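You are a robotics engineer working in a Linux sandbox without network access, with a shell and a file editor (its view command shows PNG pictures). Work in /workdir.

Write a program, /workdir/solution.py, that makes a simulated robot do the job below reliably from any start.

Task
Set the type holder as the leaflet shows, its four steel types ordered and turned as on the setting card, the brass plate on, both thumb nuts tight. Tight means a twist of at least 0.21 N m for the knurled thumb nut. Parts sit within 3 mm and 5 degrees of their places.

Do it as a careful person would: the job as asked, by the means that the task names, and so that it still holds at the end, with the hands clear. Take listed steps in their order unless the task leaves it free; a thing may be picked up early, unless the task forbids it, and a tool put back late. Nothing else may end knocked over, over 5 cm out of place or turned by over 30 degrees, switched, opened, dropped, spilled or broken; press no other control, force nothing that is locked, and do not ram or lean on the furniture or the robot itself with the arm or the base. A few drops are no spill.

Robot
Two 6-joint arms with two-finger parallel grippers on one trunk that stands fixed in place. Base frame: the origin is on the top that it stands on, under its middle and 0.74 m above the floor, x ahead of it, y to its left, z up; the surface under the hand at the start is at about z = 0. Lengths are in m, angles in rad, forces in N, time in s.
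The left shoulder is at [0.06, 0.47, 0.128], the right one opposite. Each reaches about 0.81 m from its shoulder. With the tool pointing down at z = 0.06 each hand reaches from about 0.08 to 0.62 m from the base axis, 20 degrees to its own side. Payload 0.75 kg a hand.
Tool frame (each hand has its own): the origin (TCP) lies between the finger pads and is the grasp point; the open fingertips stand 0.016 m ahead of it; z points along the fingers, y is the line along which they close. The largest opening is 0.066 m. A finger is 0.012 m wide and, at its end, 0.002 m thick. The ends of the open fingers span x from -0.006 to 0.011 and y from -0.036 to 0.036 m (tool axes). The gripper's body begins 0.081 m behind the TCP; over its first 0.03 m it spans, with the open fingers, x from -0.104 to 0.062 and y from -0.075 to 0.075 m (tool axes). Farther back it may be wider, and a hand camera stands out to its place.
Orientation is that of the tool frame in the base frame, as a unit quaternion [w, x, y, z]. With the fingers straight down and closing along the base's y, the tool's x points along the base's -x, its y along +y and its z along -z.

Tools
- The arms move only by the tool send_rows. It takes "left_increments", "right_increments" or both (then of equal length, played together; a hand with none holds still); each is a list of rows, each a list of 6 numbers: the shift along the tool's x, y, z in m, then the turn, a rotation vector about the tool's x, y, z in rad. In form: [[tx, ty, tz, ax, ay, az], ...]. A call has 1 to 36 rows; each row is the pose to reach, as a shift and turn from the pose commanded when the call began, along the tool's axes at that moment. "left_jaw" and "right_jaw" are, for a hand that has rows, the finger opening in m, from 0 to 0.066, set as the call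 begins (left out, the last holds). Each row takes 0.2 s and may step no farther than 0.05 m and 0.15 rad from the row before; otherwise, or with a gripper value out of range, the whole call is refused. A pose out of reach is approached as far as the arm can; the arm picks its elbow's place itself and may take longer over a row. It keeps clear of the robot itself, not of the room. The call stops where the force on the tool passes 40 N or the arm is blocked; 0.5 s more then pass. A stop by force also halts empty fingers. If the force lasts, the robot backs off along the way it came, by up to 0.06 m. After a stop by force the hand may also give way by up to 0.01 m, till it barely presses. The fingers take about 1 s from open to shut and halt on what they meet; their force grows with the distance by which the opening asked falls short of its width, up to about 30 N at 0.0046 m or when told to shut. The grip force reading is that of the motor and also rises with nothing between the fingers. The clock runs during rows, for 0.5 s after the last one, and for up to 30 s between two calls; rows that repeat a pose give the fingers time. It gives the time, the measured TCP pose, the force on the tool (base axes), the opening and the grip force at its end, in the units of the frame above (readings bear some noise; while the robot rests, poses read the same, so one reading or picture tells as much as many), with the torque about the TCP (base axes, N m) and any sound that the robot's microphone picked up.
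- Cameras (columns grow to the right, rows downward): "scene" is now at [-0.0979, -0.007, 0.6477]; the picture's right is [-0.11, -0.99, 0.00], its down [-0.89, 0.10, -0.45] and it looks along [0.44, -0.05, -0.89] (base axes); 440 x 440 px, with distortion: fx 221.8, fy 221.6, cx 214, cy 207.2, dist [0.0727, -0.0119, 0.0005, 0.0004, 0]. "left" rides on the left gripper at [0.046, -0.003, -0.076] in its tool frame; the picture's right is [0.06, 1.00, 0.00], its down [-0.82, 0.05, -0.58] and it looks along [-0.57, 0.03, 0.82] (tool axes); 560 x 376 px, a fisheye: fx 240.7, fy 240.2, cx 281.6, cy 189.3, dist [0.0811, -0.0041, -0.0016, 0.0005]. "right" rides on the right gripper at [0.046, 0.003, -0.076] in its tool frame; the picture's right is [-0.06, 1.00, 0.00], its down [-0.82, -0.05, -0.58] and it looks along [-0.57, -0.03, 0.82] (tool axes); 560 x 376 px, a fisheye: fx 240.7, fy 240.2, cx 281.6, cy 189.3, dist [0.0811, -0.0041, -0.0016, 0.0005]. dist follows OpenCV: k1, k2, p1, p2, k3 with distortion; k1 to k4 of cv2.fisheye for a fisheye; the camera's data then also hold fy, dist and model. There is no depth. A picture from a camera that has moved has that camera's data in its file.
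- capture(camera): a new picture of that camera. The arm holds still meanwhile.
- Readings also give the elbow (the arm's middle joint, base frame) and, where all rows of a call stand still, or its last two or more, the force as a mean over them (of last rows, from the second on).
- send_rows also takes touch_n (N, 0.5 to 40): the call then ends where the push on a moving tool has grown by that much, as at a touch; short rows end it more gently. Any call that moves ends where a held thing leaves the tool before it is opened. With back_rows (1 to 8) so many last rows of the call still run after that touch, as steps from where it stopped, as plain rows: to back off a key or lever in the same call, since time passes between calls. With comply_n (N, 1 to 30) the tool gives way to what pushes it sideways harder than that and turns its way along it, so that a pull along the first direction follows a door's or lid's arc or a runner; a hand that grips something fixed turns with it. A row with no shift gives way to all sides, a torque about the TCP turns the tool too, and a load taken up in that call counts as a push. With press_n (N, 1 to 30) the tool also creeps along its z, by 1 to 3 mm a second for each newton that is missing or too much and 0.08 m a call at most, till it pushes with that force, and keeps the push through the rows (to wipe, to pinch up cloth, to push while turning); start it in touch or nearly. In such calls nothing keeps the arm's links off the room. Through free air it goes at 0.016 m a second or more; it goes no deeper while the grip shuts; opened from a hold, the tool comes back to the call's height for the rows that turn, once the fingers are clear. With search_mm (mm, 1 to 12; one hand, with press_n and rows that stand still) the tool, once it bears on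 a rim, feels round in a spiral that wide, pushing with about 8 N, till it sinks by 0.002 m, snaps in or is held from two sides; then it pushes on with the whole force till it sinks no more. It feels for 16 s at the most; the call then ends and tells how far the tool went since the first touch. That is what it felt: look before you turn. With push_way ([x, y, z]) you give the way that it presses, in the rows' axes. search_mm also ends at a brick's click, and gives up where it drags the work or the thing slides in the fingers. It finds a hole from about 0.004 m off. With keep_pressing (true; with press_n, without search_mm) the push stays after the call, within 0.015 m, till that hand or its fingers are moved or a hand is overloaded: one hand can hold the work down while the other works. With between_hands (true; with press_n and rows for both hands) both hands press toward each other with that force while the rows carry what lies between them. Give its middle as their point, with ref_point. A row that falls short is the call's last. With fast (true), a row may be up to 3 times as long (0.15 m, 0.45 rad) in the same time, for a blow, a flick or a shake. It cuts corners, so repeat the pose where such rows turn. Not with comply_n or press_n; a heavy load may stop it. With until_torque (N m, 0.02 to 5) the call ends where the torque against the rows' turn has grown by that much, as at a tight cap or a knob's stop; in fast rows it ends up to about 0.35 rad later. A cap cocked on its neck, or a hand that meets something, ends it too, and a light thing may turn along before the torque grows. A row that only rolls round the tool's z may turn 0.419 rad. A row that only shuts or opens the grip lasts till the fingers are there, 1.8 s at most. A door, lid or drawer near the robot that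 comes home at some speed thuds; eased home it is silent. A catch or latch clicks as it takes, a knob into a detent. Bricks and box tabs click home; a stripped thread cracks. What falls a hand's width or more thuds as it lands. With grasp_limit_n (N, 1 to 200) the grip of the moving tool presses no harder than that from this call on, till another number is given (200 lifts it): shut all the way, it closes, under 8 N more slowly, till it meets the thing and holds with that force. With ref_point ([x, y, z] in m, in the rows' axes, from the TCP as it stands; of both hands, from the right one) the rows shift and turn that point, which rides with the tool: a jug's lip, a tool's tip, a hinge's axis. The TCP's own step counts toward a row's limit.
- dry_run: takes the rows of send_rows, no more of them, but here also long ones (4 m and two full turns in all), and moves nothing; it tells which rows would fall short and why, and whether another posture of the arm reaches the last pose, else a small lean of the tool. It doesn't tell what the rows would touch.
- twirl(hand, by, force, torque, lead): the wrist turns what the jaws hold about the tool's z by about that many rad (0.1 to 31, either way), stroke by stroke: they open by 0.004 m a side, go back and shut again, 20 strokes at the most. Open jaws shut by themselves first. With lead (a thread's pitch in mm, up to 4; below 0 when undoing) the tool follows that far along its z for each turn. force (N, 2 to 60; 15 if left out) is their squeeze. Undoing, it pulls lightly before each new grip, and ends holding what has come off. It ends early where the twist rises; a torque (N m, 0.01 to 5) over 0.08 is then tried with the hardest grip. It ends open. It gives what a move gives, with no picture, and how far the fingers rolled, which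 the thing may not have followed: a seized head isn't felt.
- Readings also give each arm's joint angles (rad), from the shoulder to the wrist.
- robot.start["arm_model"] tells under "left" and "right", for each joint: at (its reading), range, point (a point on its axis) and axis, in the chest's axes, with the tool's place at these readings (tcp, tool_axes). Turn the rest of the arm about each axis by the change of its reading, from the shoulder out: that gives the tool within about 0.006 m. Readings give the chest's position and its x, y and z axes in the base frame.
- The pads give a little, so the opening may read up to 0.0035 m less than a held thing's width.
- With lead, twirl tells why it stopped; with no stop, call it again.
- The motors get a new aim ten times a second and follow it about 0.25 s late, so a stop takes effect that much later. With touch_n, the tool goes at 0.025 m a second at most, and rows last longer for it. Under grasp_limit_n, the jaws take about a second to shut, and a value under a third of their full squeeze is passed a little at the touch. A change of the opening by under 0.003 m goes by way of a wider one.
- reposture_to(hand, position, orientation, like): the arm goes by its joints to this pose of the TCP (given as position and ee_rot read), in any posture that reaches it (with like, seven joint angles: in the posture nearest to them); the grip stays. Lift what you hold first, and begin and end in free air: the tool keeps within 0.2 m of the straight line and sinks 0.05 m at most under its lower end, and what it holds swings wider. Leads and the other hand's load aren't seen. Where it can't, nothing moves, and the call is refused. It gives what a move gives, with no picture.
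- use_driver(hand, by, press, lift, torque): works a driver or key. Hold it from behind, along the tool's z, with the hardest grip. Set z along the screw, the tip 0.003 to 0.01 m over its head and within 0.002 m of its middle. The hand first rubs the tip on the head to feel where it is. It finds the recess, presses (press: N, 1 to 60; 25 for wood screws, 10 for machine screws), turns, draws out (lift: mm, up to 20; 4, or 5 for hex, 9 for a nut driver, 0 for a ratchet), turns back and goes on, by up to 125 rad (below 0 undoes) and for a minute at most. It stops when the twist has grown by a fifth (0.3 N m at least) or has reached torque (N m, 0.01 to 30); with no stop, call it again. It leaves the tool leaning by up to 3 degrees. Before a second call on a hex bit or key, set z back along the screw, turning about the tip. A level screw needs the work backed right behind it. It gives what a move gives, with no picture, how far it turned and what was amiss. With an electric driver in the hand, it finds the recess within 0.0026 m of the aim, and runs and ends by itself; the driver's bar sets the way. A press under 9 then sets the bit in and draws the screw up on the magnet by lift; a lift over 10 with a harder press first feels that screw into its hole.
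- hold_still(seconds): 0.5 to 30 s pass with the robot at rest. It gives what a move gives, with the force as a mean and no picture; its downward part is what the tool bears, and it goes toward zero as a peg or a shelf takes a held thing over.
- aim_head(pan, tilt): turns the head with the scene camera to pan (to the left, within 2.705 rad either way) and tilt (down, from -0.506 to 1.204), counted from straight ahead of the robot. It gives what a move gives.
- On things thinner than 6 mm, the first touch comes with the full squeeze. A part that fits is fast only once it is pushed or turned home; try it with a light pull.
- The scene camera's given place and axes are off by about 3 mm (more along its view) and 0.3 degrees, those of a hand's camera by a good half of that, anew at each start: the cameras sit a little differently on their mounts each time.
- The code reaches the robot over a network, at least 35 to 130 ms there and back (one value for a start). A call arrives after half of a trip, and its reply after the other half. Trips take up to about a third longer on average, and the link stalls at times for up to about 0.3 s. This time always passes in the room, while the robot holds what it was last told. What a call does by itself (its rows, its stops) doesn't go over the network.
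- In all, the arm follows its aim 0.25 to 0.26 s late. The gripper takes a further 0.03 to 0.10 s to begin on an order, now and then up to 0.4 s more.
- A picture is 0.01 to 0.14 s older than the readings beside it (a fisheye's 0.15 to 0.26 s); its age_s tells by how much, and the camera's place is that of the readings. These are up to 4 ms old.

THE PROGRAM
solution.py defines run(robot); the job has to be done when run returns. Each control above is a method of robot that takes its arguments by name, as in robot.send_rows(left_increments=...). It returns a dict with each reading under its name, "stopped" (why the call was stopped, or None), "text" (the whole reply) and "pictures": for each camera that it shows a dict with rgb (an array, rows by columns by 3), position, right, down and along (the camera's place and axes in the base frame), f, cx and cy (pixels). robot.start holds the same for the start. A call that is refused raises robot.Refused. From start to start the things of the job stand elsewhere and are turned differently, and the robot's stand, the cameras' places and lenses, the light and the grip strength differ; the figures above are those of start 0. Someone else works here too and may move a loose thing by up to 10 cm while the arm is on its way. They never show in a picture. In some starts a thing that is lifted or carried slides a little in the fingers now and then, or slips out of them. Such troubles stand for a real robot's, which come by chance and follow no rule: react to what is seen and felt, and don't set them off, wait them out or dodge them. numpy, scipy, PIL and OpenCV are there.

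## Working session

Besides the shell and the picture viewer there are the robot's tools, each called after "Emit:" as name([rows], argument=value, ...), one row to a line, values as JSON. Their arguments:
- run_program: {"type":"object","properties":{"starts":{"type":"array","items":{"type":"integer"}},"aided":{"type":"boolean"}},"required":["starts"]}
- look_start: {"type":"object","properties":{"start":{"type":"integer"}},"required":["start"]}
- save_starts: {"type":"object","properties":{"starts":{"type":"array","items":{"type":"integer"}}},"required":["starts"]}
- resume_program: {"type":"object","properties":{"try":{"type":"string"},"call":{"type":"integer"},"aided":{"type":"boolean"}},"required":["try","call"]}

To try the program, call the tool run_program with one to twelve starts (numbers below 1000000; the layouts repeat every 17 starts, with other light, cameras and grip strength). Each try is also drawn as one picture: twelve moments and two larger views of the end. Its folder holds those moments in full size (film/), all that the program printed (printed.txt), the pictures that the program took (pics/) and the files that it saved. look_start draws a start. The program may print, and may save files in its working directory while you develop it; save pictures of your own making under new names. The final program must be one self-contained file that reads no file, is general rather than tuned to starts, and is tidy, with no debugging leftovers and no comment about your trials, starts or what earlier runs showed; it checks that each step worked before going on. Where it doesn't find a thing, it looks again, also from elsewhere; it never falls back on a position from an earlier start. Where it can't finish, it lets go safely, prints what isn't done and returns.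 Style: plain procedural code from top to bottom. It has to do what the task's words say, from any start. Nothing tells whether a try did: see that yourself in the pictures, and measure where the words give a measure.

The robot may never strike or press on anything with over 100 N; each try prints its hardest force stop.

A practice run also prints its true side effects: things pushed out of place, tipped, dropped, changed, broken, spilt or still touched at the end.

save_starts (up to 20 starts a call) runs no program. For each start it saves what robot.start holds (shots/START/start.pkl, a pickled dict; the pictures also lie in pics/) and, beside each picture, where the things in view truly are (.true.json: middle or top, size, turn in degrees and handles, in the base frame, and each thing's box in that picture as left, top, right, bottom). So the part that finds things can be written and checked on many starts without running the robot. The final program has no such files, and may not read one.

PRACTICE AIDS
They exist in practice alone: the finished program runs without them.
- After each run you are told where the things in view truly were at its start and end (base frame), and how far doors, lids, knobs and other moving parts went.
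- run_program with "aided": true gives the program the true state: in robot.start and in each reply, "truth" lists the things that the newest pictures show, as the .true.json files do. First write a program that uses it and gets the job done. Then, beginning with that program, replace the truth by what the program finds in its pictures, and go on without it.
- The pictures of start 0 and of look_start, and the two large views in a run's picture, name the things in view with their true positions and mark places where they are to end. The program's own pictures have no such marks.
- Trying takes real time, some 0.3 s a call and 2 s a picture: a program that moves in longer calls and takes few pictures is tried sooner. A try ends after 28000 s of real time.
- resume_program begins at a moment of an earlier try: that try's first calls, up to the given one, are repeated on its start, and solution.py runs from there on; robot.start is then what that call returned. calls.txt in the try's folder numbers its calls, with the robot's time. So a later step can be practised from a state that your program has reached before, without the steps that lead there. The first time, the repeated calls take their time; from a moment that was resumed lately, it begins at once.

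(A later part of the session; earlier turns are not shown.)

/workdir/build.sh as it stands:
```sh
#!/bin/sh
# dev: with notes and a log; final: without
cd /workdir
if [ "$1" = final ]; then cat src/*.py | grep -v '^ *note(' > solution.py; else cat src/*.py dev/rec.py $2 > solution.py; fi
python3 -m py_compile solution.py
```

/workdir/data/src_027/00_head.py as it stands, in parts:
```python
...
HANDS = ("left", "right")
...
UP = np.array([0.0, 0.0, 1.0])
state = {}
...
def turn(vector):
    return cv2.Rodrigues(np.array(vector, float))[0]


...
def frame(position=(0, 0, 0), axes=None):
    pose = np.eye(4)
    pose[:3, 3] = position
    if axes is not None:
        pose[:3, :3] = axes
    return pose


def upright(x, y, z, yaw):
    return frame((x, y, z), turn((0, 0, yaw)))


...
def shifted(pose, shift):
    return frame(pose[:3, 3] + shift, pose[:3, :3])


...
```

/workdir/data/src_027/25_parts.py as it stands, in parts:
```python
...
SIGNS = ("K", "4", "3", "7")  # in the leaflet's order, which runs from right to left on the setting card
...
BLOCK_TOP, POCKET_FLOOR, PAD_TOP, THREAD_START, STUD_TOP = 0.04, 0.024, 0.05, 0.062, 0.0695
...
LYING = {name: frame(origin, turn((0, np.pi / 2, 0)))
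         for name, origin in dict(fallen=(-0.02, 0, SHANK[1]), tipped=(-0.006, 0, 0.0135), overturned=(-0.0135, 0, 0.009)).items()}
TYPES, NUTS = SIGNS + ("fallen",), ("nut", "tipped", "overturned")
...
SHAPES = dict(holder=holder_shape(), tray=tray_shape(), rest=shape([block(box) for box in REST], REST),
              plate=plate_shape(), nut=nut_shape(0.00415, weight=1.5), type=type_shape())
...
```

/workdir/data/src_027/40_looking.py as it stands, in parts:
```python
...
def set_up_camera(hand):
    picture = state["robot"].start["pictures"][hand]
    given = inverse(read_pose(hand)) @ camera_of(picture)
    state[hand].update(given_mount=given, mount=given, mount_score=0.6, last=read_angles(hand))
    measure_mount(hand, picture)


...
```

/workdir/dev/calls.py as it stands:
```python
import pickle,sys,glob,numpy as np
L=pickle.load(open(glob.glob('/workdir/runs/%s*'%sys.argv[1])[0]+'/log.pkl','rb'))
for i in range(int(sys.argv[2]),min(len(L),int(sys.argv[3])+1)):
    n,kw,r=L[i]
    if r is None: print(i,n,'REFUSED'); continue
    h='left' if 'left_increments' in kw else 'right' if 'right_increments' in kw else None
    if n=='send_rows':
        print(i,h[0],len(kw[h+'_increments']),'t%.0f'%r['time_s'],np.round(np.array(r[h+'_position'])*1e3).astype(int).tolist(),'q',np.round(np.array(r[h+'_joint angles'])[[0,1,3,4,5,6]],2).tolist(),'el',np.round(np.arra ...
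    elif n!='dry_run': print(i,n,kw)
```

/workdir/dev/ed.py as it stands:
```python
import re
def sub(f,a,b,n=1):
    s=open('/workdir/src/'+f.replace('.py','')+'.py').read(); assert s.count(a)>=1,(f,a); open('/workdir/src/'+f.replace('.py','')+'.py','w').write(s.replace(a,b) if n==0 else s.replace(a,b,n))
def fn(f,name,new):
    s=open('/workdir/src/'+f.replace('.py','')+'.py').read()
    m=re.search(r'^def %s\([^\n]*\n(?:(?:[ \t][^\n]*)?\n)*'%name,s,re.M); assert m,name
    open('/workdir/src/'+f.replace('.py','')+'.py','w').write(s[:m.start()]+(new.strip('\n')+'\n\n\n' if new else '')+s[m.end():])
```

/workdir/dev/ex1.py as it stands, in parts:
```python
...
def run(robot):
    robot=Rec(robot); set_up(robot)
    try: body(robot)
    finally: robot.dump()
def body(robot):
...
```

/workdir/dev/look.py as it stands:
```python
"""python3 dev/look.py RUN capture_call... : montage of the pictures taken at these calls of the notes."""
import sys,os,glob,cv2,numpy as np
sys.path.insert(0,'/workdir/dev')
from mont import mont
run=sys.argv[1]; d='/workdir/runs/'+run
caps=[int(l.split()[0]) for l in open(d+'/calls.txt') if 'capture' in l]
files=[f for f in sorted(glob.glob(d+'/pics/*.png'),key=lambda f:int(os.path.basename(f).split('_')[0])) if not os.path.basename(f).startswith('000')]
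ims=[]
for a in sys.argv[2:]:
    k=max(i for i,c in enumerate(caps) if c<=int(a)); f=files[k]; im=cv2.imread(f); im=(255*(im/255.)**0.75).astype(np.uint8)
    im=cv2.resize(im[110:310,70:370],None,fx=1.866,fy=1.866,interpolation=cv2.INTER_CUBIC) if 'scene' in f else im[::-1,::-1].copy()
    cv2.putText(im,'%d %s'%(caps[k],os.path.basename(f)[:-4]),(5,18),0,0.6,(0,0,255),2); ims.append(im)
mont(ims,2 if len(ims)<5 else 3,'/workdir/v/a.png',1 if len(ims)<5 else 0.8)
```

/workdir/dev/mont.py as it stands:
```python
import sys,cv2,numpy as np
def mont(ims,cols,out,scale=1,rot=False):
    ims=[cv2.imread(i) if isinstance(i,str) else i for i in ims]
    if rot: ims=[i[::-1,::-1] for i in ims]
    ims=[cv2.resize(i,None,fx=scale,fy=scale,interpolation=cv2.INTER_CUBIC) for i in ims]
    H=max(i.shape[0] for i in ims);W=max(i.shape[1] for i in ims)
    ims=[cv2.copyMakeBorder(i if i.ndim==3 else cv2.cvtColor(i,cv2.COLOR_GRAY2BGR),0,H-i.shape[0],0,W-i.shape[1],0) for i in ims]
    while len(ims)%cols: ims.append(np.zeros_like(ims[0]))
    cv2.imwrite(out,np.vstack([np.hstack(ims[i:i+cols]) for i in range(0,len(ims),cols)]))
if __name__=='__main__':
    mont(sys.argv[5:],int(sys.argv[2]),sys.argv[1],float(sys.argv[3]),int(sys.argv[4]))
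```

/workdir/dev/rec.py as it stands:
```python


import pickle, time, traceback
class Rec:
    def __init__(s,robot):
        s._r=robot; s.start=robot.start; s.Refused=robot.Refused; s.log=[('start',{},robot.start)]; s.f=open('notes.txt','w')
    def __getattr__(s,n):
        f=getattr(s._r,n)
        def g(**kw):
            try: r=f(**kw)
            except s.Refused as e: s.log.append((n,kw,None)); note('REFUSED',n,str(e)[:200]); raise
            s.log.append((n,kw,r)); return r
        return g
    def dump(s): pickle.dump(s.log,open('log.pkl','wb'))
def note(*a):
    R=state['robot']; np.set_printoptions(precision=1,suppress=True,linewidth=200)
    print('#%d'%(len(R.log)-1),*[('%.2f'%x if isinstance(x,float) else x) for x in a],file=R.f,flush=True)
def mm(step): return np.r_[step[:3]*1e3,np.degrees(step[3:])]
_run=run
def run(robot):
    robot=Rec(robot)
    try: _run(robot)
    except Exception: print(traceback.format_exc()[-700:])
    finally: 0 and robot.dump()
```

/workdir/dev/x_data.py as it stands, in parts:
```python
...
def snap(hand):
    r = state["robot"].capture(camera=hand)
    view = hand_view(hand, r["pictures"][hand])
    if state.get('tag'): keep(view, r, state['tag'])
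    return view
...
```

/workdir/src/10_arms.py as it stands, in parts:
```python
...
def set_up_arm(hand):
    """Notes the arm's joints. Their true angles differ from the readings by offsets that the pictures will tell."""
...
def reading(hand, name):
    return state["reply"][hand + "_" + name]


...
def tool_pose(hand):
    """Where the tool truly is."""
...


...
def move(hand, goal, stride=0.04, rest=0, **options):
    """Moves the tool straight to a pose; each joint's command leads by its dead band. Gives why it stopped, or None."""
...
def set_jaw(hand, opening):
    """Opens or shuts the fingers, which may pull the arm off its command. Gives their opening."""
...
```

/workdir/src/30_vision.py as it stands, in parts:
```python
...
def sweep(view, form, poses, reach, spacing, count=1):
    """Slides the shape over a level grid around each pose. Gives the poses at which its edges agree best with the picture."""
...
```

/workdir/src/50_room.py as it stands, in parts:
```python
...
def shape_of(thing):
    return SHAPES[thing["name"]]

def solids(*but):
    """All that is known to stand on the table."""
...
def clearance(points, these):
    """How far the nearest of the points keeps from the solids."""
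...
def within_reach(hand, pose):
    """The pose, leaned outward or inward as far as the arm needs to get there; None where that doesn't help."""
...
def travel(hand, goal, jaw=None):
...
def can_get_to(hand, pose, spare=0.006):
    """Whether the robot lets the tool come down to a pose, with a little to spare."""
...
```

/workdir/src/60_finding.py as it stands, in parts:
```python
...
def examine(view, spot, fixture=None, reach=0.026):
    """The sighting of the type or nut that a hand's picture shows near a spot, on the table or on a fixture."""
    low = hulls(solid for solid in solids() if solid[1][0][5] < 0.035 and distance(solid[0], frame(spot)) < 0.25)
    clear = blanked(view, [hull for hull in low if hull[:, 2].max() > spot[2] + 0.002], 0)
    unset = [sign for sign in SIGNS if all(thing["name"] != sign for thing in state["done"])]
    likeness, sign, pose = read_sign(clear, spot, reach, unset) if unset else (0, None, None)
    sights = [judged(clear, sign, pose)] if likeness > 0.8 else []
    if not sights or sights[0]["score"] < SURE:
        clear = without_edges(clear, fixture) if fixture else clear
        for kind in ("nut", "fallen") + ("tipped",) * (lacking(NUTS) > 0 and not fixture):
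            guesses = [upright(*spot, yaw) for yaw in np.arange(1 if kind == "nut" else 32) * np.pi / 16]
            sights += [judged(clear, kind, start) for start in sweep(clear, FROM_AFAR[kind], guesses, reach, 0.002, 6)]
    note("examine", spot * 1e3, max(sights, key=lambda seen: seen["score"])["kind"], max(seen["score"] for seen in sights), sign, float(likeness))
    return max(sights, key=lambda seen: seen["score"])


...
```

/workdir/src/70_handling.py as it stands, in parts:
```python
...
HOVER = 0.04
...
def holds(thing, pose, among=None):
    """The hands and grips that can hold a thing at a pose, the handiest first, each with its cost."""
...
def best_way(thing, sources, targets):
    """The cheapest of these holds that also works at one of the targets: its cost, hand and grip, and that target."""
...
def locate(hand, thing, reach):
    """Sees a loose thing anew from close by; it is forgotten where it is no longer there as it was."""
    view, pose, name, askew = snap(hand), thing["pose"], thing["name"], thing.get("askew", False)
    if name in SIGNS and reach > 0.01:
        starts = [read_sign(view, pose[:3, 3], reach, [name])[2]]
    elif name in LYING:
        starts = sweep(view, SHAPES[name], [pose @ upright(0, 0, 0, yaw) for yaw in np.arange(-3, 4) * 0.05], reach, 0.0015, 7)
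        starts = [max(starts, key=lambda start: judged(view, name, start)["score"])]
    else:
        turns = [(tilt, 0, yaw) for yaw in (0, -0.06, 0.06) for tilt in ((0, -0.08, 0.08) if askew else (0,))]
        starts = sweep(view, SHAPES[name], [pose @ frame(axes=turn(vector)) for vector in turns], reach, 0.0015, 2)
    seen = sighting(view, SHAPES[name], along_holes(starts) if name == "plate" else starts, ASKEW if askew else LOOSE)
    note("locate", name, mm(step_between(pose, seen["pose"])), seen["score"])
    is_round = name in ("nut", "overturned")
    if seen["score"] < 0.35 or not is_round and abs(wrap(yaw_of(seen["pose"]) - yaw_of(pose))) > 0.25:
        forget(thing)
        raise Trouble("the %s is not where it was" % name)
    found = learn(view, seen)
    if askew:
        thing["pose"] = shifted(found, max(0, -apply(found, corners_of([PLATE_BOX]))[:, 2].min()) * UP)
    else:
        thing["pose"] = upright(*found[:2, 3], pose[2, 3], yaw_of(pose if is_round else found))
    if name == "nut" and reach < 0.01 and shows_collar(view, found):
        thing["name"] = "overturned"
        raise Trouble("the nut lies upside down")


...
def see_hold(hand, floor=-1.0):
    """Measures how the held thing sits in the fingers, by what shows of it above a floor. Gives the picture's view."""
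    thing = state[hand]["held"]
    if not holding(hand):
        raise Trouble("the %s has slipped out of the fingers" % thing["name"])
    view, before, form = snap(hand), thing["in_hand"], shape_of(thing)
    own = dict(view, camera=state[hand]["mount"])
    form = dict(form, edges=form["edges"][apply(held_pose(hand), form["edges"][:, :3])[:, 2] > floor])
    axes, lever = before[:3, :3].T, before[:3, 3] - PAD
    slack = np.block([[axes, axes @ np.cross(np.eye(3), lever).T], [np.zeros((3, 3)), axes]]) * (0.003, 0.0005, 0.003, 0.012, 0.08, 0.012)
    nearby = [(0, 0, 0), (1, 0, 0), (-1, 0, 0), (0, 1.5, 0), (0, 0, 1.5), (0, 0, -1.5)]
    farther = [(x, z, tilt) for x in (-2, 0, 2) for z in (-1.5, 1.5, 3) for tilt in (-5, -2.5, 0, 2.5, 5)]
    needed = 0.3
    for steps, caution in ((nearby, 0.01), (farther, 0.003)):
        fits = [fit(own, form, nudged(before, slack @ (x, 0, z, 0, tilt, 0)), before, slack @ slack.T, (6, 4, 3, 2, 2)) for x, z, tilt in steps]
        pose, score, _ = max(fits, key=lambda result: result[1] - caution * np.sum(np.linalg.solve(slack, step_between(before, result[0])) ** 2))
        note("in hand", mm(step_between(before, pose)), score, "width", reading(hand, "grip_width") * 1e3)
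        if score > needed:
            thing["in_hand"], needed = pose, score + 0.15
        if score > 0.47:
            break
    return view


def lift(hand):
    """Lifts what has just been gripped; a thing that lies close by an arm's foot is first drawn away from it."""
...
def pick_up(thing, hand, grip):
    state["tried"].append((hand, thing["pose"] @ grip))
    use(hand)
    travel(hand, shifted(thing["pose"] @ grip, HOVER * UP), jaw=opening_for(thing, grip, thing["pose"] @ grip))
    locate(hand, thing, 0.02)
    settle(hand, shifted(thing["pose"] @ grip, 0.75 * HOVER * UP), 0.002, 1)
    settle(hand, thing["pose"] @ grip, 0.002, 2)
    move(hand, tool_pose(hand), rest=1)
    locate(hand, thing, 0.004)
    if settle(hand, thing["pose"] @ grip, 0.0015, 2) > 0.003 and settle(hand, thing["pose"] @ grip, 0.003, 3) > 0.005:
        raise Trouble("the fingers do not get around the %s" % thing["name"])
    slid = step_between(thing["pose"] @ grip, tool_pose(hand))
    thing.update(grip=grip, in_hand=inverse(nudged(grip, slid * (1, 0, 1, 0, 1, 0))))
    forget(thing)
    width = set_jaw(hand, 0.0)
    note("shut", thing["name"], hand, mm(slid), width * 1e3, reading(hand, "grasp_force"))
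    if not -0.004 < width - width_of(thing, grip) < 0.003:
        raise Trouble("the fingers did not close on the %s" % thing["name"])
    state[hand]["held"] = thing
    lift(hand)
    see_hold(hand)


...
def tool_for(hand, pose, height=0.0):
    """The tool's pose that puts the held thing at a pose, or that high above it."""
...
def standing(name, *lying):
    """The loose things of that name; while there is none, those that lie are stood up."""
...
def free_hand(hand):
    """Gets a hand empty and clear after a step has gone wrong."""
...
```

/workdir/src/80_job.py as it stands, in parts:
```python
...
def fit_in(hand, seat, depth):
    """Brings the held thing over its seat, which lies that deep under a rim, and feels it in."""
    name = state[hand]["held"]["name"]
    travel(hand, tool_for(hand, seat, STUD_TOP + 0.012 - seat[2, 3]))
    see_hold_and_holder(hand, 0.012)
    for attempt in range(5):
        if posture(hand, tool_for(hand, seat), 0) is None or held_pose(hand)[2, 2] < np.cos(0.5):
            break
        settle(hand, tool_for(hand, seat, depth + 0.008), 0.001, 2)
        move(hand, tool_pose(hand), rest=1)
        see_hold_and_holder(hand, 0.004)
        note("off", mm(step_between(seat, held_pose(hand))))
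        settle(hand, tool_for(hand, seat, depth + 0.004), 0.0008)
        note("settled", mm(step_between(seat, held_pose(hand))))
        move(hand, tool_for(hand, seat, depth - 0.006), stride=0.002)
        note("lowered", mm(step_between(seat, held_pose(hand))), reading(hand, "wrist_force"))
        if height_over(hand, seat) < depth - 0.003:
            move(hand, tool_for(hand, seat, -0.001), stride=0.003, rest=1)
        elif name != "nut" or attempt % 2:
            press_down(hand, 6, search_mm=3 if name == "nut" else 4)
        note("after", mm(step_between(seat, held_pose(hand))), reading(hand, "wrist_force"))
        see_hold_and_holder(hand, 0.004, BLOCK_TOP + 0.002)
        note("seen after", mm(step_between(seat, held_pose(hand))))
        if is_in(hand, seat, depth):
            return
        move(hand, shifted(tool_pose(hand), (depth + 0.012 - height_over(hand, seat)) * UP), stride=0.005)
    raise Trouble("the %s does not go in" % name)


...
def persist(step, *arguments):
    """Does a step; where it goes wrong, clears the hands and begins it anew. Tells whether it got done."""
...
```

```bash
cd /workdir; cp -r src data/src_031; python3 - <<'EOF'
exec(open('/workdir/dev/ed.py').read())
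s=open('dev/rec.py').read()
s=s.replace("def dump(s): pickle.dump(s.log,open('log.pkl','wb'))","def dump(s): pickle.dump([(n,kw if n!='dry_run' else {},r and {k:v for k,v in r.items() if k!='pictures'}) for n,kw,r in s.log],open('log.pkl','wb'))").replace("finally: 0 and robot.dump()","finally: robot.dump()")
open('dev/rec.py','w').write(s)
# slide to the head
sub('70_handling','''    view, before, form = snap(hand), thing["in_hand"], shape_of(thing)
''','''    if thing["name"] in TYPES and reading(hand, "grip_width") < thing["width"] - 0.003:  # it has slid from its shank to its head
        along = LYING.get(thing["name"], np.eye(4))[:3, 2]
        thing.update(in_hand=thing["in_hand"] @ frame(-0.013 * along), width=reading(hand, "grip_width"))
    view, before, form = snap(hand), thing["in_hand"], shape_of(thing)
''')
sub('70_handling','''    state[hand]["held"] = thing
    lift(hand)''','''    state[hand]["held"], thing["width"] = thing, width
    lift(hand)''')
sub('70_handling','''        starts = sweep(view, SHAPES[name], [pose @ upright(0, 0, 0, yaw) for yaw in np.arange(-3, 4) * 0.05], reach, 0.0015, 7)
''','''        guesses = [pose @ upright(0, 0, z, yaw) for yaw in np.arange(-3, 4) * 0.05 for z in (-0.003, 0, 0.003)]
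        starts = sweep(view, SHAPES[name], guesses, reach, 0.0015, 9)
''')
sub('60_finding','''    note("examine",''','''    sights = [dict(seen, score=0.0) if fixture and clearance([seen["pose"][:3, 3]], solids()) > 0.005 else seen for seen in sights]
    note("examine",''')
sub('80_job','''    travel(hand, tool_for(hand, seat, STUD_TOP + 0.012 - seat[2, 3]))''','''    travel(hand, within_reach(hand, tool_for(hand, seat, STUD_TOP + 0.012 - seat[2, 3])))''')
EOF
cat > dev/x_fell.py <<'EOF'

def _run(robot):
    """Practice only: lets types fall over and stands them up again."""
    cv2.setNumThreads(1)
    state.update(robot=robot, reply=robot.start, fixed=[], things=[], done=[], unfound=0, tried=[])
    for hand in HANDS:
        set_up_arm(hand); set_up_camera(hand)
    rng = np.random.default_rng(int(1e6 * abs(robot.start["left_position"][0])))
    persist(prepare)
    def fell(sign):
        thing = standing(sign, "fallen")[0]
        sources = list(islice((h for h in holds(thing, thing["pose"]) if can_get_to(h[1], thing["pose"] @ h[2])), 14))
        for _ in range(60):
            s = rng.uniform(0, 0.85) * (rng.random() < 0.6)
            at = (1 - s) * thing["pose"][:3, 3] + s * state["holder"][:3, 3] + rng.uniform(-0.02, 0.02, 3) * (1, 1, 0)
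            if clearance([at + 0.005 * UP], solids(thing)) < 0.025: continue
            tilt = rng.uniform(-np.pi, np.pi)
            targets = [frame(at + 0.022 * UP, turn(0.75 * np.array([np.cos(tilt), np.sin(tilt), 0])) @ turn((0, 0, y))) for y in np.arange(8) * np.pi / 4]
            way = best_way(thing, sources, targets)
            if way: break
        else:
            return
        _, hand, grip, target = way
        pick_up(thing, hand, grip)
        travel(hand, shifted(target @ grip, HOVER * UP))
        move(hand, target @ grip, stride=0.012, rest=2)
        set_jaw(hand, 0.05); state[hand]["held"] = None
        note("FELLED", sign, at * 1e3)
        move(hand, shifted(tool_pose(hand), HOVER * UP), stride=0.012)
        free_hand(hand)
    for sign in SIGNS + SIGNS[:2]:
        ok = persist(fell, sign) and persist(standing, sign, "fallen")
        note("STOOD", sign, ok)
        if not ok: break
    persist(withdraw)
EOF
./build.sh dev dev/x_fell.py
```

```text
(no output)
```

Emit:
run_program(starts=[0,3])

```text
start 0: the program ran to its end; ended at 1121 s after 1019 calls; force stops 0; side effects: none; picture: runs/032_start0/film.png
truly, at the start (base frame, m): steel type middle [0.134, -0.033, 0.021], turned -50.0 degrees; steel type middle [0.126, 0.262, 0.021], turned 37.0 degrees; steel type middle [0.141, 0.088, 0.021], turned 11.0 degrees; steel type middle [0.176, 0.005, 0.021], turned 179.0 degrees; brass retaining plate middle [0.213, -0.29, 0.017], turned -90.0 degrees; knurled thumb nut middle [0.302, -0.286, 0.008], turned 73.0 degrees; knurled thumb nut middle [0.333, -0.058, 0.008], turned -88.0 degrees; setting card middle [0.522, 0.199, 0.089], turned -73.0 degrees; type holder leaflet middle [0.511, -0.22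, 0.133], turned -85.0 degrees
truly, at the end (base frame, m): steel type middle [0.119, -0.146, 0.021], turned -180.0 degrees; steel type middle [0.182, 0.112, 0.021], turned 90.0 degrees; steel type middle [0.178, 0.355, 0.021], turned 46.0 degrees; steel type middle [0.121, -0.236, 0.021], turned 180.0 degrees; brass retaining plate middle [0.213, -0.29, 0.017], turned -90.0 degrees; knurled thumb nut middle [0.302, -0.286, 0.008], turned 73.0 degrees; knurled thumb nut middle [0.333, -0.058, 0.008], turned -88.0 degrees; type holder leaflet middle [0.511, -0.22, 0.133], turned -85.0 degrees
Trouble: the fallen is not where it was.
Trouble: the fingers do not get around the fallen.
Trouble: no hand can bring the fallen to its place.
Trouble: no hand can bring the fallen to its place.
Trouble: the fingers do not get around the fallen.

start 3: the program ran to its end; ended at 940 s after 858 calls; force stops 0; side effects: none; picture: runs/032_start3/film.png
truly, at the start (base frame, m): steel type middle [0.339, 0.423, 0.021], turned -147.0 degrees; steel type middle [0.127, 0.008, 0.021], turned -97.0 degrees; steel type middle [0.345, 0.314, 0.021], turned 132.0 degrees; steel type middle [0.299, 0.225, 0.021], turned -5.0 degrees; brass retaining plate middle [0.163, -0.19, 0.017], turned -90.0 degrees; knurled thumb nut middle [0.37, 0.128, 0.008], turned -130.0 degrees; knurled thumb nut middle [0.085, -0.233, 0.008], turned 109.0 degrees; setting card middle [0.491, 0.354, 0.089], turned -109.0 degrees; type holder leaflet middle [0.46, -0.129, 0.133], turned -86.0 degrees
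truly, at the end (base frame, m): steel type middle [0.268, 0.365, 0.009], turned -47.0 degrees; steel type middle [0.24, -0.3, 0.021], turned 45.0 degrees; steel type middle [0.271, -0.114, 0.021], turned -179.0 degrees; steel type middle [0.292, 0.203, 0.021], turned -2.0 degrees; brass retaining plate middle [0.163, -0.19, 0.017], turned -90.0 degrees; knurled thumb nut middle [0.37, 0.128, 0.008], turned -130.0 degrees; knurled thumb nut middle [0.085, -0.233, 0.008], turned 109.0 degrees; setting card middle [0.494, 0.353, 0.089], turned -109.0 degrees
Trouble: the fingers do not get around the fallen.
Trouble: the fingers do not get around the fallen.
Trouble: the fingers do not get around the fallen.
Trouble: the fingers do not get around the fallen.
Trouble: the fingers do not get around the fallen.
Trouble: the fingers do not get around the fallen.
Trouble: the fingers do not get around the fallen.
Trouble: the fingers do not get around the fallen.
Trouble: the fingers do not get around the fallen.
Trouble: the fingers do not get around the fallen.
Trouble: no hand can grip the fallen.
Trouble: no hand can grip the fallen.
Trouble: no hand can grip the fallen.
Trouble: no hand can grip the fallen.
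Trouble: no hand can grip the fallen.
Trouble: no hand can grip the fallen.
Trouble: no hand can grip the fallen.
Trouble: no hand can grip the fallen.
Trouble: no hand can grip the fallen.
Trouble: no hand can grip the fallen.
Trouble: no hand can grip the fallen.
Trouble: no hand can grip the fallen.
Trouble: no hand can grip the fallen.
Trouble: no hand can grip the fallen.
```

```bash
cd /workdir; for s in 0 3; do echo == $s; grep "take fallen\|locate fallen\|TROUBLE\|STOOD\|FELLED\|shut fallen" runs/032_start$s/notes.txt | cut -c1-130 | head -75; done
```

```text
== 0
#77 FELLED K [136.6 -48.4   0. ]
#108 take fallen right relay 0.37 lean 0.33 [158.5 -27.8   0. ] [  90. -120.    0.] 18.00
#112 locate fallen [-1.3 -0.5  4.4  0.4 -0.8 -1.7] 0.69
#116 locate fallen [ 1.4 -0.4 -0.1  0.2 -0.1 -0.1] 0.66
#117 shut fallen right [ 1.1  0.4  0.4 -0.3  0.1 -0.2] 17.30 29.90
#142 take fallen left direct 0.55 lean 0.92 [  89.6 -120.3    0. ] [ 126.4 -216.4   20. ] 18.00
#146 locate fallen [ 9.7  2.3 -2.8  0.3  0.1  1.1] 0.35
#146 TROUBLE the fallen is not where it was
#169 take fallen right direct 0.29 lean 0.92 [  82.8 -120.7    0. ] [  90. -159.   20.] 18.00
#174 locate fallen [ 4.3 -0.9 -6.  -0.6  0.3  5.4] 0.44
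#179 locate fallen [-6.  -0.2  3.8  0.5 -0.8  5. ] 0.52
#180 TROUBLE the fingers do not get around the fallen
#196 take fallen right direct 0.57 lean 0.32 [  82.  -123.9    0. ] [ 129. -150.   20.] 12.60
#200 locate fallen [ 1.  -1.4  2.5  0.2 -0.4 -5.8] 0.64
#204 locate fallen [ 1.2  0.1 -0.   0.  -0.  -1.1] 0.56
#206 shut fallen right [-0.7  0.4 -0.6 -0.1 -0.2 -0.3] 12.00 30.20
#225 STOOD K True
#261 FELLED 4 [181.6 110.4   0. ]
#271 STOOD 4 True
#319 FELLED 3 [149.9  82.7   0. ]
#349 take fallen left relay 0.36 lean 0.33 [155.6  44.6  -0. ] [360.  30.   0.] 18.00
#353 locate fallen [-0.6 -2.3  5.6  0.3 -0.4 -1.6] 0.65
#358 locate fallen [ 1.   0.1  4.3 -0.  -0.2  1.1] 0.64
#360 shut fallen left [ 0.1  0.1 -1.4 -0.1 -0.1  0.3] 17.10 29.80
#394 take fallen right relay 0.20 lean 0.33 [361.7  30.4   0. ] [360.  30.   0.] 18.00
#398 locate fallen [-6.   1.1 -1.2 -0.1 -0.4 -0.3] 0.69
#403 locate fallen [ 0.9 -0.8 -2.2  0.1  0.3 -0.1] 0.71
#406 shut fallen right [-0.5 -0.1  0.3  0.2 -0.2 -0.4] 17.20 30.10
#438 take fallen right relay 0.20 lean 0.33 [361.1  31.1   0. ] [360.  30.   0.] 18.00
#442 locate fallen [-0.9  0.5 -1.  -0.  -0.3 -0.2] 0.72
#447 locate fallen [ 0.5 -0.4 -2.3 -0.   0.2  0.3] 0.69
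#448 shut fallen right [ 0.4 -0.4 -1.2 -0.1 -0.3  0.3] 17.30 29.80
#459 TROUBLE no hand can bring the fallen to its place
#481 take fallen right relay 0.20 lean 0.33 [363.3  32.4   0. ] [360.  30.   0.] 18.00
#485 locate fallen [-1.   0.8 -0.6 -0.1 -0.3 -0.4] 0.72
#489 locate fallen [-0.6 -0.5 -1.4 -0.2  0.6  0.5] 0.61
#491 shut fallen right [ 0.6  0.9  0.  -0.1 -0.1  0.3] 17.30 30.20
#523 take fallen right relay 0.20 lean 0.33 [360.7  32.9   0. ] [360.  30.   0.] 18.00
#527 locate fallen [-0.6  0.6  1.3  0.1 -0.5 -0.1] 0.73
#531 locate fallen [ 0.2 -0.6 -1.8  0.   0.2  0. ] 0.70
#533 shut fallen right [-0.7 -0.1 -1.3 -0.2 -0.3  0.2] 17.20 29.60
#565 take fallen right relay 0.20 lean 0.33 [360.2  32.    0. ] [360.  30.   0.] 18.00
#569 locate fallen [-1.3  0.6 -1.4 -0.1  0.1 -0.1] 0.70
#574 locate fallen [ 0.9 -0.7  1.1  0.   0.2  0.3] 0.67
#575 shut fallen right [-0.4 -0.3 -1.   0.2 -0.3  0.5] 17.00 30.00
#586 TROUBLE no hand can bring the fallen to its place
#608 take fallen right relay 0.20 lean 0.33 [363.   31.8   0. ] [360.  30.   0.] 18.00
#612 locate fallen [-0.6  0.9  2.1  0.1 -0.6  0. ] 0.72
#617 locate fallen [-0.5 -0.7 -1.2 -0.1  0.6 -0.1] 0.64
#619 shut fallen right [-0.6  0.7 -0.1 -0.3 -0.2  0.2] 17.30 29.80
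#651 take fallen right relay 0.20 lean 0.33 [361.2  34.1   0. ] [360.  30.   0.] 18.00
#655 locate fallen [-1.1  1.   1.7 -0.1 -0.3 -0.3] 0.70
#659 locate fallen [ 0.5 -0.6  0.7  0.   0.3  0.2] 0.69
#661 shut fallen right [-0.2  1.3 -0.7 -0.1 -0.3  0.1] 17.10 29.50
#686 take fallen left direct 0.18 lean 0.92 [359.1  33.2   0. ] [173.6 366.4  20. ] 18.00
#690 locate fallen [ 7.4  1.6 -0.2  0.   0.4 -0.1] 0.44
#695 locate fallen [-1.9 -0.6  3.6  0.1  0.2  0.1] 0.42
#697 shut fallen left [-2.5 -0.8 -3.5  0.3  0.   0.5] 17.20 30.20
#714 STOOD 3 True
#750 FELLED 7 [175.1 -10.9   0. ]
#792 take fallen left relay 0.12 lean 0.32 [154.7 -26.2  -0. ] [390. 150.   0.] 18.00
#796 locate fallen [-6.5  5.4  0.6 -0.3  0.2 -1.1] 0.73
#801 locate fallen [ 1.6 -0.8  5.1  0.1 -0.4 -0.1] 0.67
#801 TROUBLE the fingers do not get around the fallen
#823 take fallen right relay 0.19 lean 0.32 [161.4 -24.   -0. ] [90. 90.  0.] 18.00
#827 locate fallen [ 5.5 -2.9  0.   0.1 -0.5  0.2] 0.64
#832 locate fallen [-0.5  0.8  3.   0.1 -0.1 -0.4] 0.71
#833 shut fallen right [ 0.2 -0.4 -0.4  0.1 -0.4 -0.2] 17.50 30.30
#859 take fallen right direct 0.14 lean 0.92 [88.6 91.9  0. ] [ 120. -249.   20.] 18.00
#863 locate fallen [-1.4  0.5  5.   0.2  0.2  0.1] 0.74
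#867 locate fallen [ 0.7  3.7  3.  -0.2 -0.1 -9.3] 0.44
#869 shut fallen right [ 0.3 -0.3  0.4 -0.2  0.2 -0.4] 17.50 30.20
#885 STOOD 7 True
#921 FELLED K [ 110.  -155.3    0. ]
#942 take fallen right direct 0.61 lean 0.32 [ 135.5 -163.1    0. ] [ 129. -150.   20.] 12.60
== 3
#78 FELLED K [281.7 320.3   0. ]
#88 STOOD K True
#124 FELLED 4 [116.1  19.4   0. ]
#154 take fallen right relay 0.22 lean 0.00 [95.  69.8 -0. ] [ 300. -210.    0.] 18.00
#158 locate fallen [-3.4 -4.1  2.8 -0.2  0.1  0.2] 0.65
#162 locate fallen [-0.5 -0.1 -1.  -0.2  0.1 -0.6] 0.64
#168 shut fallen right [ 1.5  0.4  1.3  0.1 -0.  -0.1] 17.10 30.40
#193 take fallen left direct 0.09 lean 0.92 [ 301.8 -210.4    0. ] [ 90. 189.  20.] 18.00
#197 locate fallen [-8.5 -7.1 -1.5  0.2 -0.3 -0.6] 0.45
#202 locate fallen [ 0.7  1.4  2.7  0.1 -0.1 -1.8] 0.38
#205 TROUBLE the fingers do not get around the fallen
#220 take fallen right direct 0.23 lean 0.92 [ 311.3 -213.2    0. ] [ 233.6 -306.4   20. ] 18.00
#224 locate fallen [ 4.7  6.7 -3.1  1.3 -0.4  2.1] 0.71
#228 locate fallen [-0.2 -0.1  0.7  0.   0.1 -0.2] 0.73
#231 shut fallen right [ 0.1  0.3  0.4 -0.1 -0.3  0.1] 17.10 30.00
#247 STOOD 4 True
#283 FELLED 3 [353.9 329.8   0. ]
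#307 take fallen left relay 0.45 lean 0.33 [376.2 324.1   0. ] [ 90. 150.   0.] 18.00
#311 locate fallen [ 0.2  2.  -2.5 -0.1 -0.2 -1.9] 0.62
#315 locate fallen [ 0.5 -0.6 -2.3  0.4  0.2  0.6] 0.60
#317 shut fallen left [-0.9  0.5  0.1 -0.2  0.1 -0.2] 17.10 30.10
#340 take fallen left direct 0.22 lean 0.65 [ 90.4 148.9   0. ] [96.4 53.6 20. ] 18.00
#346 locate fallen [-6.7 -1.  -4.9 -0.8 -0.3 -0.8] 0.62
#350 locate fallen [ 0.4  1.8  2.1 -0.2  0.   2.2] 0.51
#350 TROUBLE the fingers do not get around the fallen
#362 take fallen left direct 0.24 lean 0.92 [ 97.3 145.1   0. ] [ 90. 189.  20.] 18.00
#368 locate fallen [-1.3 -0.4 -1.6  1.4 -0.2 -2.8] 0.54
#372 locate fallen [ 0.6  1.2  4.5 -0.2  0.5  2.4] 0.54
#372 TROUBLE the fingers do not get around the fallen
#384 take fallen left direct 0.52 lean 0.65 [ 98.4 146.2   0. ] [96.4 53.6 20. ] 18.00
#390 locate fallen [ 0.6 -0.6 -2.5 -0.4 -0.1 -0.4] 0.59
#394 locate fallen [ 0.4  1.7  3.1  0.1 -0.1  1.3] 0.52
#394 TROUBLE the fingers do not get around the fallen
#413 take fallen left relay 0.33 lean 0.33 [ 98.1 143.1   0. ] [ 90. 150.   0.] 18.00
#419 locate fallen [ 3.4 -3.9  1.  -0.  -0.4 -1.1] 0.73
#424 locate fallen [ 0.1  0.2  2.3 -0.1 -0.  -0.8] 0.71
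#424 TROUBLE the fingers do not get around the fallen
#436 take fallen left direct 0.54 lean 0.92 [ 95.4 147.1   0. ] [ 90. 189.  20.] 18.00
#441 locate fallen [-4.   3.1 -0.8  0.2  0.1 -6.5] 0.44
#445 locate fallen [ 2.6  1.2  4.2 -0.1  0.4  7.3] 0.50
#445 TROUBLE the fingers do not get around the fallen
#457 take fallen left direct 0.82 lean 0.65 [ 96.7 143.2   0. ] [96.4 53.6 20. ] 18.00
#463 locate fallen [-1.7  0.2 -2.7  0.1 -0.1  1.1] 0.52
#468 locate fallen [ 0.6  0.5  0.6  0.1 -0.1 -1.7] 0.54
#468 TROUBLE the fingers do not get around the fallen
#492 take fallen left relay 0.57 lean 0.00 [ 98.2 143.2   0. ] [90. 90.  0.] 18.00
#496 locate fallen [-0.  -4.1  3.2 -0.2 -0.2  1.1] 0.56
#500 locate fallen [-0.4  1.   2.9 -0.1 -0.2 -1.6] 0.50
#501 shut fallen left [ 0.6 -0.3 -0.8  0.4 -0.4 -1.5] 17.20 29.80
#527 take fallen left direct 0.45 lean 0.65 [92.1 90.3  0. ] [96.4 53.6 20. ] 18.00
#532 locate fallen [-2.   1.9 -3.5 -0.3 -0.4  1.7] 0.56
#536 locate fallen [ 0.9  1.4  3.3 -0.   0.  -0.3] 0.57
#536 TROUBLE the fingers do not get around the fallen
#552 take fallen left direct 0.31 lean 0.92 [90.7 84.3  0. ] [ 90. 189.  20.] 18.00
#556 locate fallen [-1.3 -3.6 -3.9  0.4 -0.2  3.8] 0.48
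#560 locate fallen [-12.7   0.7   1.6  -0.1  -0.5  -2.7] 0.58
#560 TROUBLE the fingers do not get around the fallen
#583 take fallen right relay 0.15 lean 0.00 [104.2  77.6   0. ] [ 240. -120.    0.] 18.00
#587 locate fallen [23.8  2.4 -2.8 -0.1 -0.1 -1.5] 0.76
#592 locate fallen [-0.4 -0.3 -1.2 -0.  -0.3  0. ] 0.66
#594 shut fallen right [ 0.1 -0.3  0.4 -0.   0.2  0.3] 17.10 29.90
#619 take fallen left direct 0.11 lean 0.92 [ 239.1 -119.3    0. ] [ 90. 189.  20.] 18.00
#623 locate fallen [ 0.9 -0.6  0.4 -0.3  0.2 -5.8] 0.51
#628 locate fallen [ 0.3 -0.9  4.5 -0.8  0.3  6. ] 0.48
#632 TROUBLE the fingers do not get around the fallen
#647 take fallen right direct 0.34 lean 0.92 [ 237.3 -117.4    0. ] [ 270. -129.   20.] 18.00
#652 locate fallen [-4.  -2.9 -1.2  0.4 -0.4 -0.9] 0.63
#656 locate fallen [ 4.2  0.   2.9 -0.3 -0.1  2.9] 0.53
#659 shut fallen right [ 0.3  0.6  0.4 -0.2 -0.4  0.2] 17.20 30.40
#675 STOOD 3 True
#710 FELLED 7 [287.2 209.4   0. ]
#720 STOOD 7 True
#755 FELLED K [282.2 335.1   0. ]
#765 TROUBLE no hand can grip the fallen
#772 TROUBLE no hand can grip the fallen
```

```bash
cd /workdir; python3 dev/calls.py 032_start3 341 352; python3 dev/calls.py 032_start3 363 374;  python3 dev/calls.py 032_start3 414 426; python3 dev/calls.py 032_start3 194 206; python3 dev/calls.py 032_start3 620 633; python3 dev/calls.py 032_start0 793 803; python3 dev/calls.py 032_start0 170 181
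```

```text
342 l 4 t376 [108, 147, 135] q [1.26, -0.0, 1.92, 0.28, 1.33, 1.24] el  F [-1, 1, -3] w31.3  
343 l 26 t382 [88, 142, 134] q [1.77, 0.07, 1.91, -0.49, 1.42, -0.65] el  F [-1, -2, 0] w31.3  
344 l 5 t384 [84, 141, 133] q [1.87, 0.07, 1.97, -0.65, 1.4, -1.0] el  F [-1, -5, 0] w31.3  
345 l 5 t385 [82, 139, 62] q [1.87, 0.17, 2.1, -0.71, 1.16, -0.83] el  F [0, 0, 2] w31.3  
346 capture {'camera': 'left'}
347 l 3 t387 [89, 141, 40] q [1.85, 0.22, 2.12, -0.72, 1.12, -0.83] el  F [-1, 0, 3] w31.3  
348 l 3 t388 [88, 142, 17] q [1.86, 0.28, 2.14, -0.76, 1.06, -0.76] el  F [-2, 3, 19] w32.0  
349 l 2 t389 [88, 142, 17] q [1.86, 0.28, 2.14, -0.76, 1.06, -0.76] el  F [-2, 4, 17] w32.0  
350 capture {'camera': 'left'}
351 l 10 t392 [86, 140, 96] q [1.86, 0.1, 2.06, -0.68, 1.25, -0.95] el  F [0, 0, -3] w31.3  
364 l 2 t396 [86, 138, 133] q [1.86, 0.04, 1.99, -0.65, 1.35, -1.03] el  F [0, 0, -3] w31.3  
365 l 26 t402 [90, 138, 133] q [1.93, 0.15, 1.98, -0.82, 1.49, 1.83] el  F [2, 4, 0] w31.3  
366 l 4 t404 [91, 139, 133] q [1.94, 0.16, 1.98, -0.84, 1.51, 2.3] el  F [2, 3, -1] w31.3  
367 l 6 t405 [90, 140, 52] q [1.95, 0.33, 2.07, -0.87, 1.34, 2.49] el  F [0, -1, 1] w31.3  
368 capture {'camera': 'left'}
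369 l 3 t407 [91, 141, 44] q [1.95, 0.32, 2.12, -0.91, 1.26, 2.53] el  F [-2, -4, -2] w31.3  
370 l 3 t408 [91, 142, 21] q [1.96, 0.39, 2.13, -0.95, 1.23, 2.6] el  F [-3, 5, 23] w32.0  
371 l 2 t409 [91, 142, 21] q [1.96, 0.39, 2.13, -0.95, 1.23, 2.6] el  F [-3, 5, 22] w32.1  
372 capture {'camera': 'left'}
373 l 10 t412 [90, 142, 96] q [1.96, 0.19, 2.09, -0.88, 1.37, 2.39] el  F [0, 0, -3] w31.3  
415 l 2 t454 [87, 138, 133] q [1.85, 0.05, 1.98, -0.65, 1.36, -1.01] el  F [0, 0, -2] w31.0  
416 l 26 t460 [108, 137, 134] q [1.35, 0.06, 1.83, 0.14, 1.38, 0.89] el  F [0, -5, 1] w31.0  
417 l 5 t462 [112, 138, 134] q [1.24, 0.03, 1.89, 0.3, 1.33, 1.25] el  F [1, -6, 0] w31.0  
418 l 6 t464 [105, 147, 45] q [1.25, 0.17, 2.05, 0.35, 1.09, 1.16] el  F [1, -1, 2] w31.0  
419 capture {'camera': 'left'}
420 l 2 t465 [104, 146, 41] q [1.25, 0.17, 2.06, 0.35, 1.07, 1.15] el  F [0, -1, 2] w31.0  
421 l 3 t466 [105, 146, 16] q [1.25, 0.22, 2.09, 0.37, 0.99, 1.09] el  F [0, 2, 13] w30.6  
422 l 2 t467 [104, 146, 16] q [1.25, 0.22, 2.09, 0.37, 0.99, 1.1] el  F [2, 7, 24] w29.7  
423 l 2 t468 [104, 146, 16] q [1.25, 0.22, 2.09, 0.37, 0.99, 1.1] el  F [1, 8, 24] w29.7  
424 capture {'camera': 'left'}
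425 l 10 t471 [106, 144, 98] q [1.25, 0.06, 1.98, 0.32, 1.23, 1.21] el  F [0, 1, -4] w31.4  
195 l 21 t216 [296, -206, 107] q [1.36, 1.0, 0.6, -0.63, 0.87, 0.86] el  F [-2, 11, 0] w50.3  
196 l 5 t217 [295, -208, 49] q [1.36, 1.02, 0.76, -0.77, 0.69, 1.06] el  F [0, 3, 0] w32.4  
197 capture {'camera': 'left'}
198 l 2 t219 [312, -206, 36] q [1.33, 1.05, 0.74, -0.74, 0.66, 1.02] el  F [-3, 10, 2] w32.4  
199 l 3 t220 [304, -209, 18] q [1.34, 1.08, 0.77, -0.81, 0.62, 1.1] el  F [-2, 4, 6] w32.5  
200 l 2 t221 [304, -212, 18] q [1.34, 1.09, 0.74, -0.8, 0.62, 1.09] el  F [-5, 15, 10] w33.0  
201 l 2 t222 [304, -212, 18] q [1.34, 1.09, 0.74, -0.8, 0.62, 1.09] el  F [-5, 13, 11] w33.0  
202 capture {'camera': 'left'}
203 l 2 t223 [304, -211, 18] q [1.33, 1.06, 0.79, -0.79, 0.57, 1.07] el  F [1, -5, 8] w32.4  
204 l 2 t224 [304, -212, 18] q [1.34, 1.07, 0.77, -0.79, 0.59, 1.06] el  F [-3, 8, 16] w32.5  
205 l 2 t225 [304, -212, 18] q [1.34, 1.07, 0.77, -0.79, 0.59, 1.07] el  F [-4, 5, 23] w32.8  
206 l 9 t227 [307, -204, 51] q [1.32, 1.03, 0.71, -0.61, 0.72, 0.88] el  F [-1, -1, -3] w32.1  
621 l 25 t686 [241, -114, 102] q [1.01, 0.87, 0.87, 0.93, 1.33, -1.44] el  F [-4, 7, 0] w31.7  
622 l 5 t688 [242, -119, 44] q [1.02, 0.93, 0.95, 0.97, 1.21, -1.59] el  F [0, 0, 1] w31.7  
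623 capture {'camera': 'left'}
624 l 3 t690 [241, -117, 37] q [1.01, 1.01, 0.82, 0.96, 1.32, -1.61] el  F [-6, 8, 1] w31.7  
625 l 3 t691 [242, -117, 15] q [1.01, 1.05, 0.84, 0.98, 1.3, -1.66] el  F [-4, 13, 10] w30.4  
626 l 2 t692 [242, -117, 15] q [1.01, 1.04, 0.84, 0.98, 1.29, -1.67] el  F [3, 2, 13] w29.6  
627 l 2 t693 [242, -117, 15] q [1.01, 1.04, 0.84, 0.98, 1.29, -1.67] el  F [2, 3, 13] w29.6  
628 capture {'camera': 'left'}
629 l 3 t694 [240, -118, 15] q [1.02, 0.96, 1.01, 1.02, 1.14, -1.7] el  F [2, -1, 9] w30.5  
630 l 2 t695 [240, -118, 15] q [1.02, 0.96, 1.01, 1.03, 1.14, -1.7] el  F [-3, 8, 18] w29.9  
631 l 2 t696 [241, -119, 15] q [1.02, 0.97, 1.0, 1.02, 1.16, -1.69] el  F [-6, 12, 18] w29.4  
632 l 2 t697 [240, -118, 15] q [1.02, 0.96, 1.0, 1.02, 1.15, -1.7] el  F [-1, 2, 21] w30.2  
633 l 10 t700 [243, -113, 59] q [1.02, 0.9, 0.94, 0.92, 1.24, -1.52] el  F [0, -1, -4] w31.3  
794 l 22 t877 [152, -28, 121] q [1.47, 0.85, 0.63, -0.22, 1.96, -0.66] el  F [-1, 12, -2] w50.1  
795 l 5 t878 [150, -29, 51] q [1.47, 0.84, 0.88, -0.2, 1.7, -0.6] el  F [3, -11, 0] w32.2  
796 capture {'camera': 'left'}
797 l 2 t880 [159, -25, 39] q [1.45, 0.84, 0.92, -0.2, 1.66, -0.62] el  F [1, -10, 0] w32.2  
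798 l 3 t881 [160, -24, 18] q [1.45, 0.84, 0.98, -0.2, 1.58, -0.61] el  F [-1, -4, 14] w31.5  
799 l 2 t882 [160, -25, 18] q [1.45, 0.85, 0.97, -0.21, 1.6, -0.6] el  F [-2, 17, 18] w31.2  
800 l 2 t883 [160, -25, 18] q [1.45, 0.85, 0.97, -0.21, 1.6, -0.6] el  F [-2, 17, 18] w31.2  
801 capture {'camera': 'left'}
802 l 10 t885 [158, -26, 87] q [1.45, 0.81, 0.82, -0.2, 1.79, -0.66] el  F [-1, 0, -3] w32.1  
171 r 26 t188 [143, -250, 198] q [0.96, -0.08, 1.89, 0.32, 1.87, -1.67] el  F [-2, -4, -2] w50.2  
172 r 11 t191 [94, -115, 138] q [1.22, 0.52, 1.4, 0.52, 2.03, -2.56] el  F [-2, -6, 0] w50.2  
173 r 5 t193 [86, -115, 65] q [1.23, 0.62, 1.5, 0.51, 1.85, -2.66] el  F [-1, 2, 3] w32.2  
174 capture {'camera': 'right'}
175 r 3 t194 [90, -112, 49] q [1.26, 0.68, 1.44, 0.45, 1.87, -2.72] el  F [-3, -6, 2] w32.2  
176 r 3 t195 [89, -112, 26] q [1.26, 0.73, 1.45, 0.44, 1.82, -2.75] el  F [1, -1, 14] w31.8  
177 r 2 t196 [89, -112, 26] q [1.25, 0.73, 1.45, 0.45, 1.82, -2.75] el  F [4, 1, 21] w31.9  
178 r 2 t197 [89, -112, 26] q [1.25, 0.73, 1.45, 0.45, 1.82, -2.75] el  F [5, 0, 22] w31.9  
179 capture {'camera': 'right'}
180 r 3 t198 [87, -113, 26] q [1.27, 0.72, 1.45, 0.42, 1.82, -2.78] el  F [2, 1, 29] w31.9  
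181 r 10 t201 [83, -115, 88] q [1.3, 0.61, 1.41, 0.41, 1.96, -2.72] el  F [0, 0, -4] w32.4  
```

```bash
cd /workdir; python3 dev/look.py 032_start3 346 350 372 424 202 628
```

```text
(no output)
```

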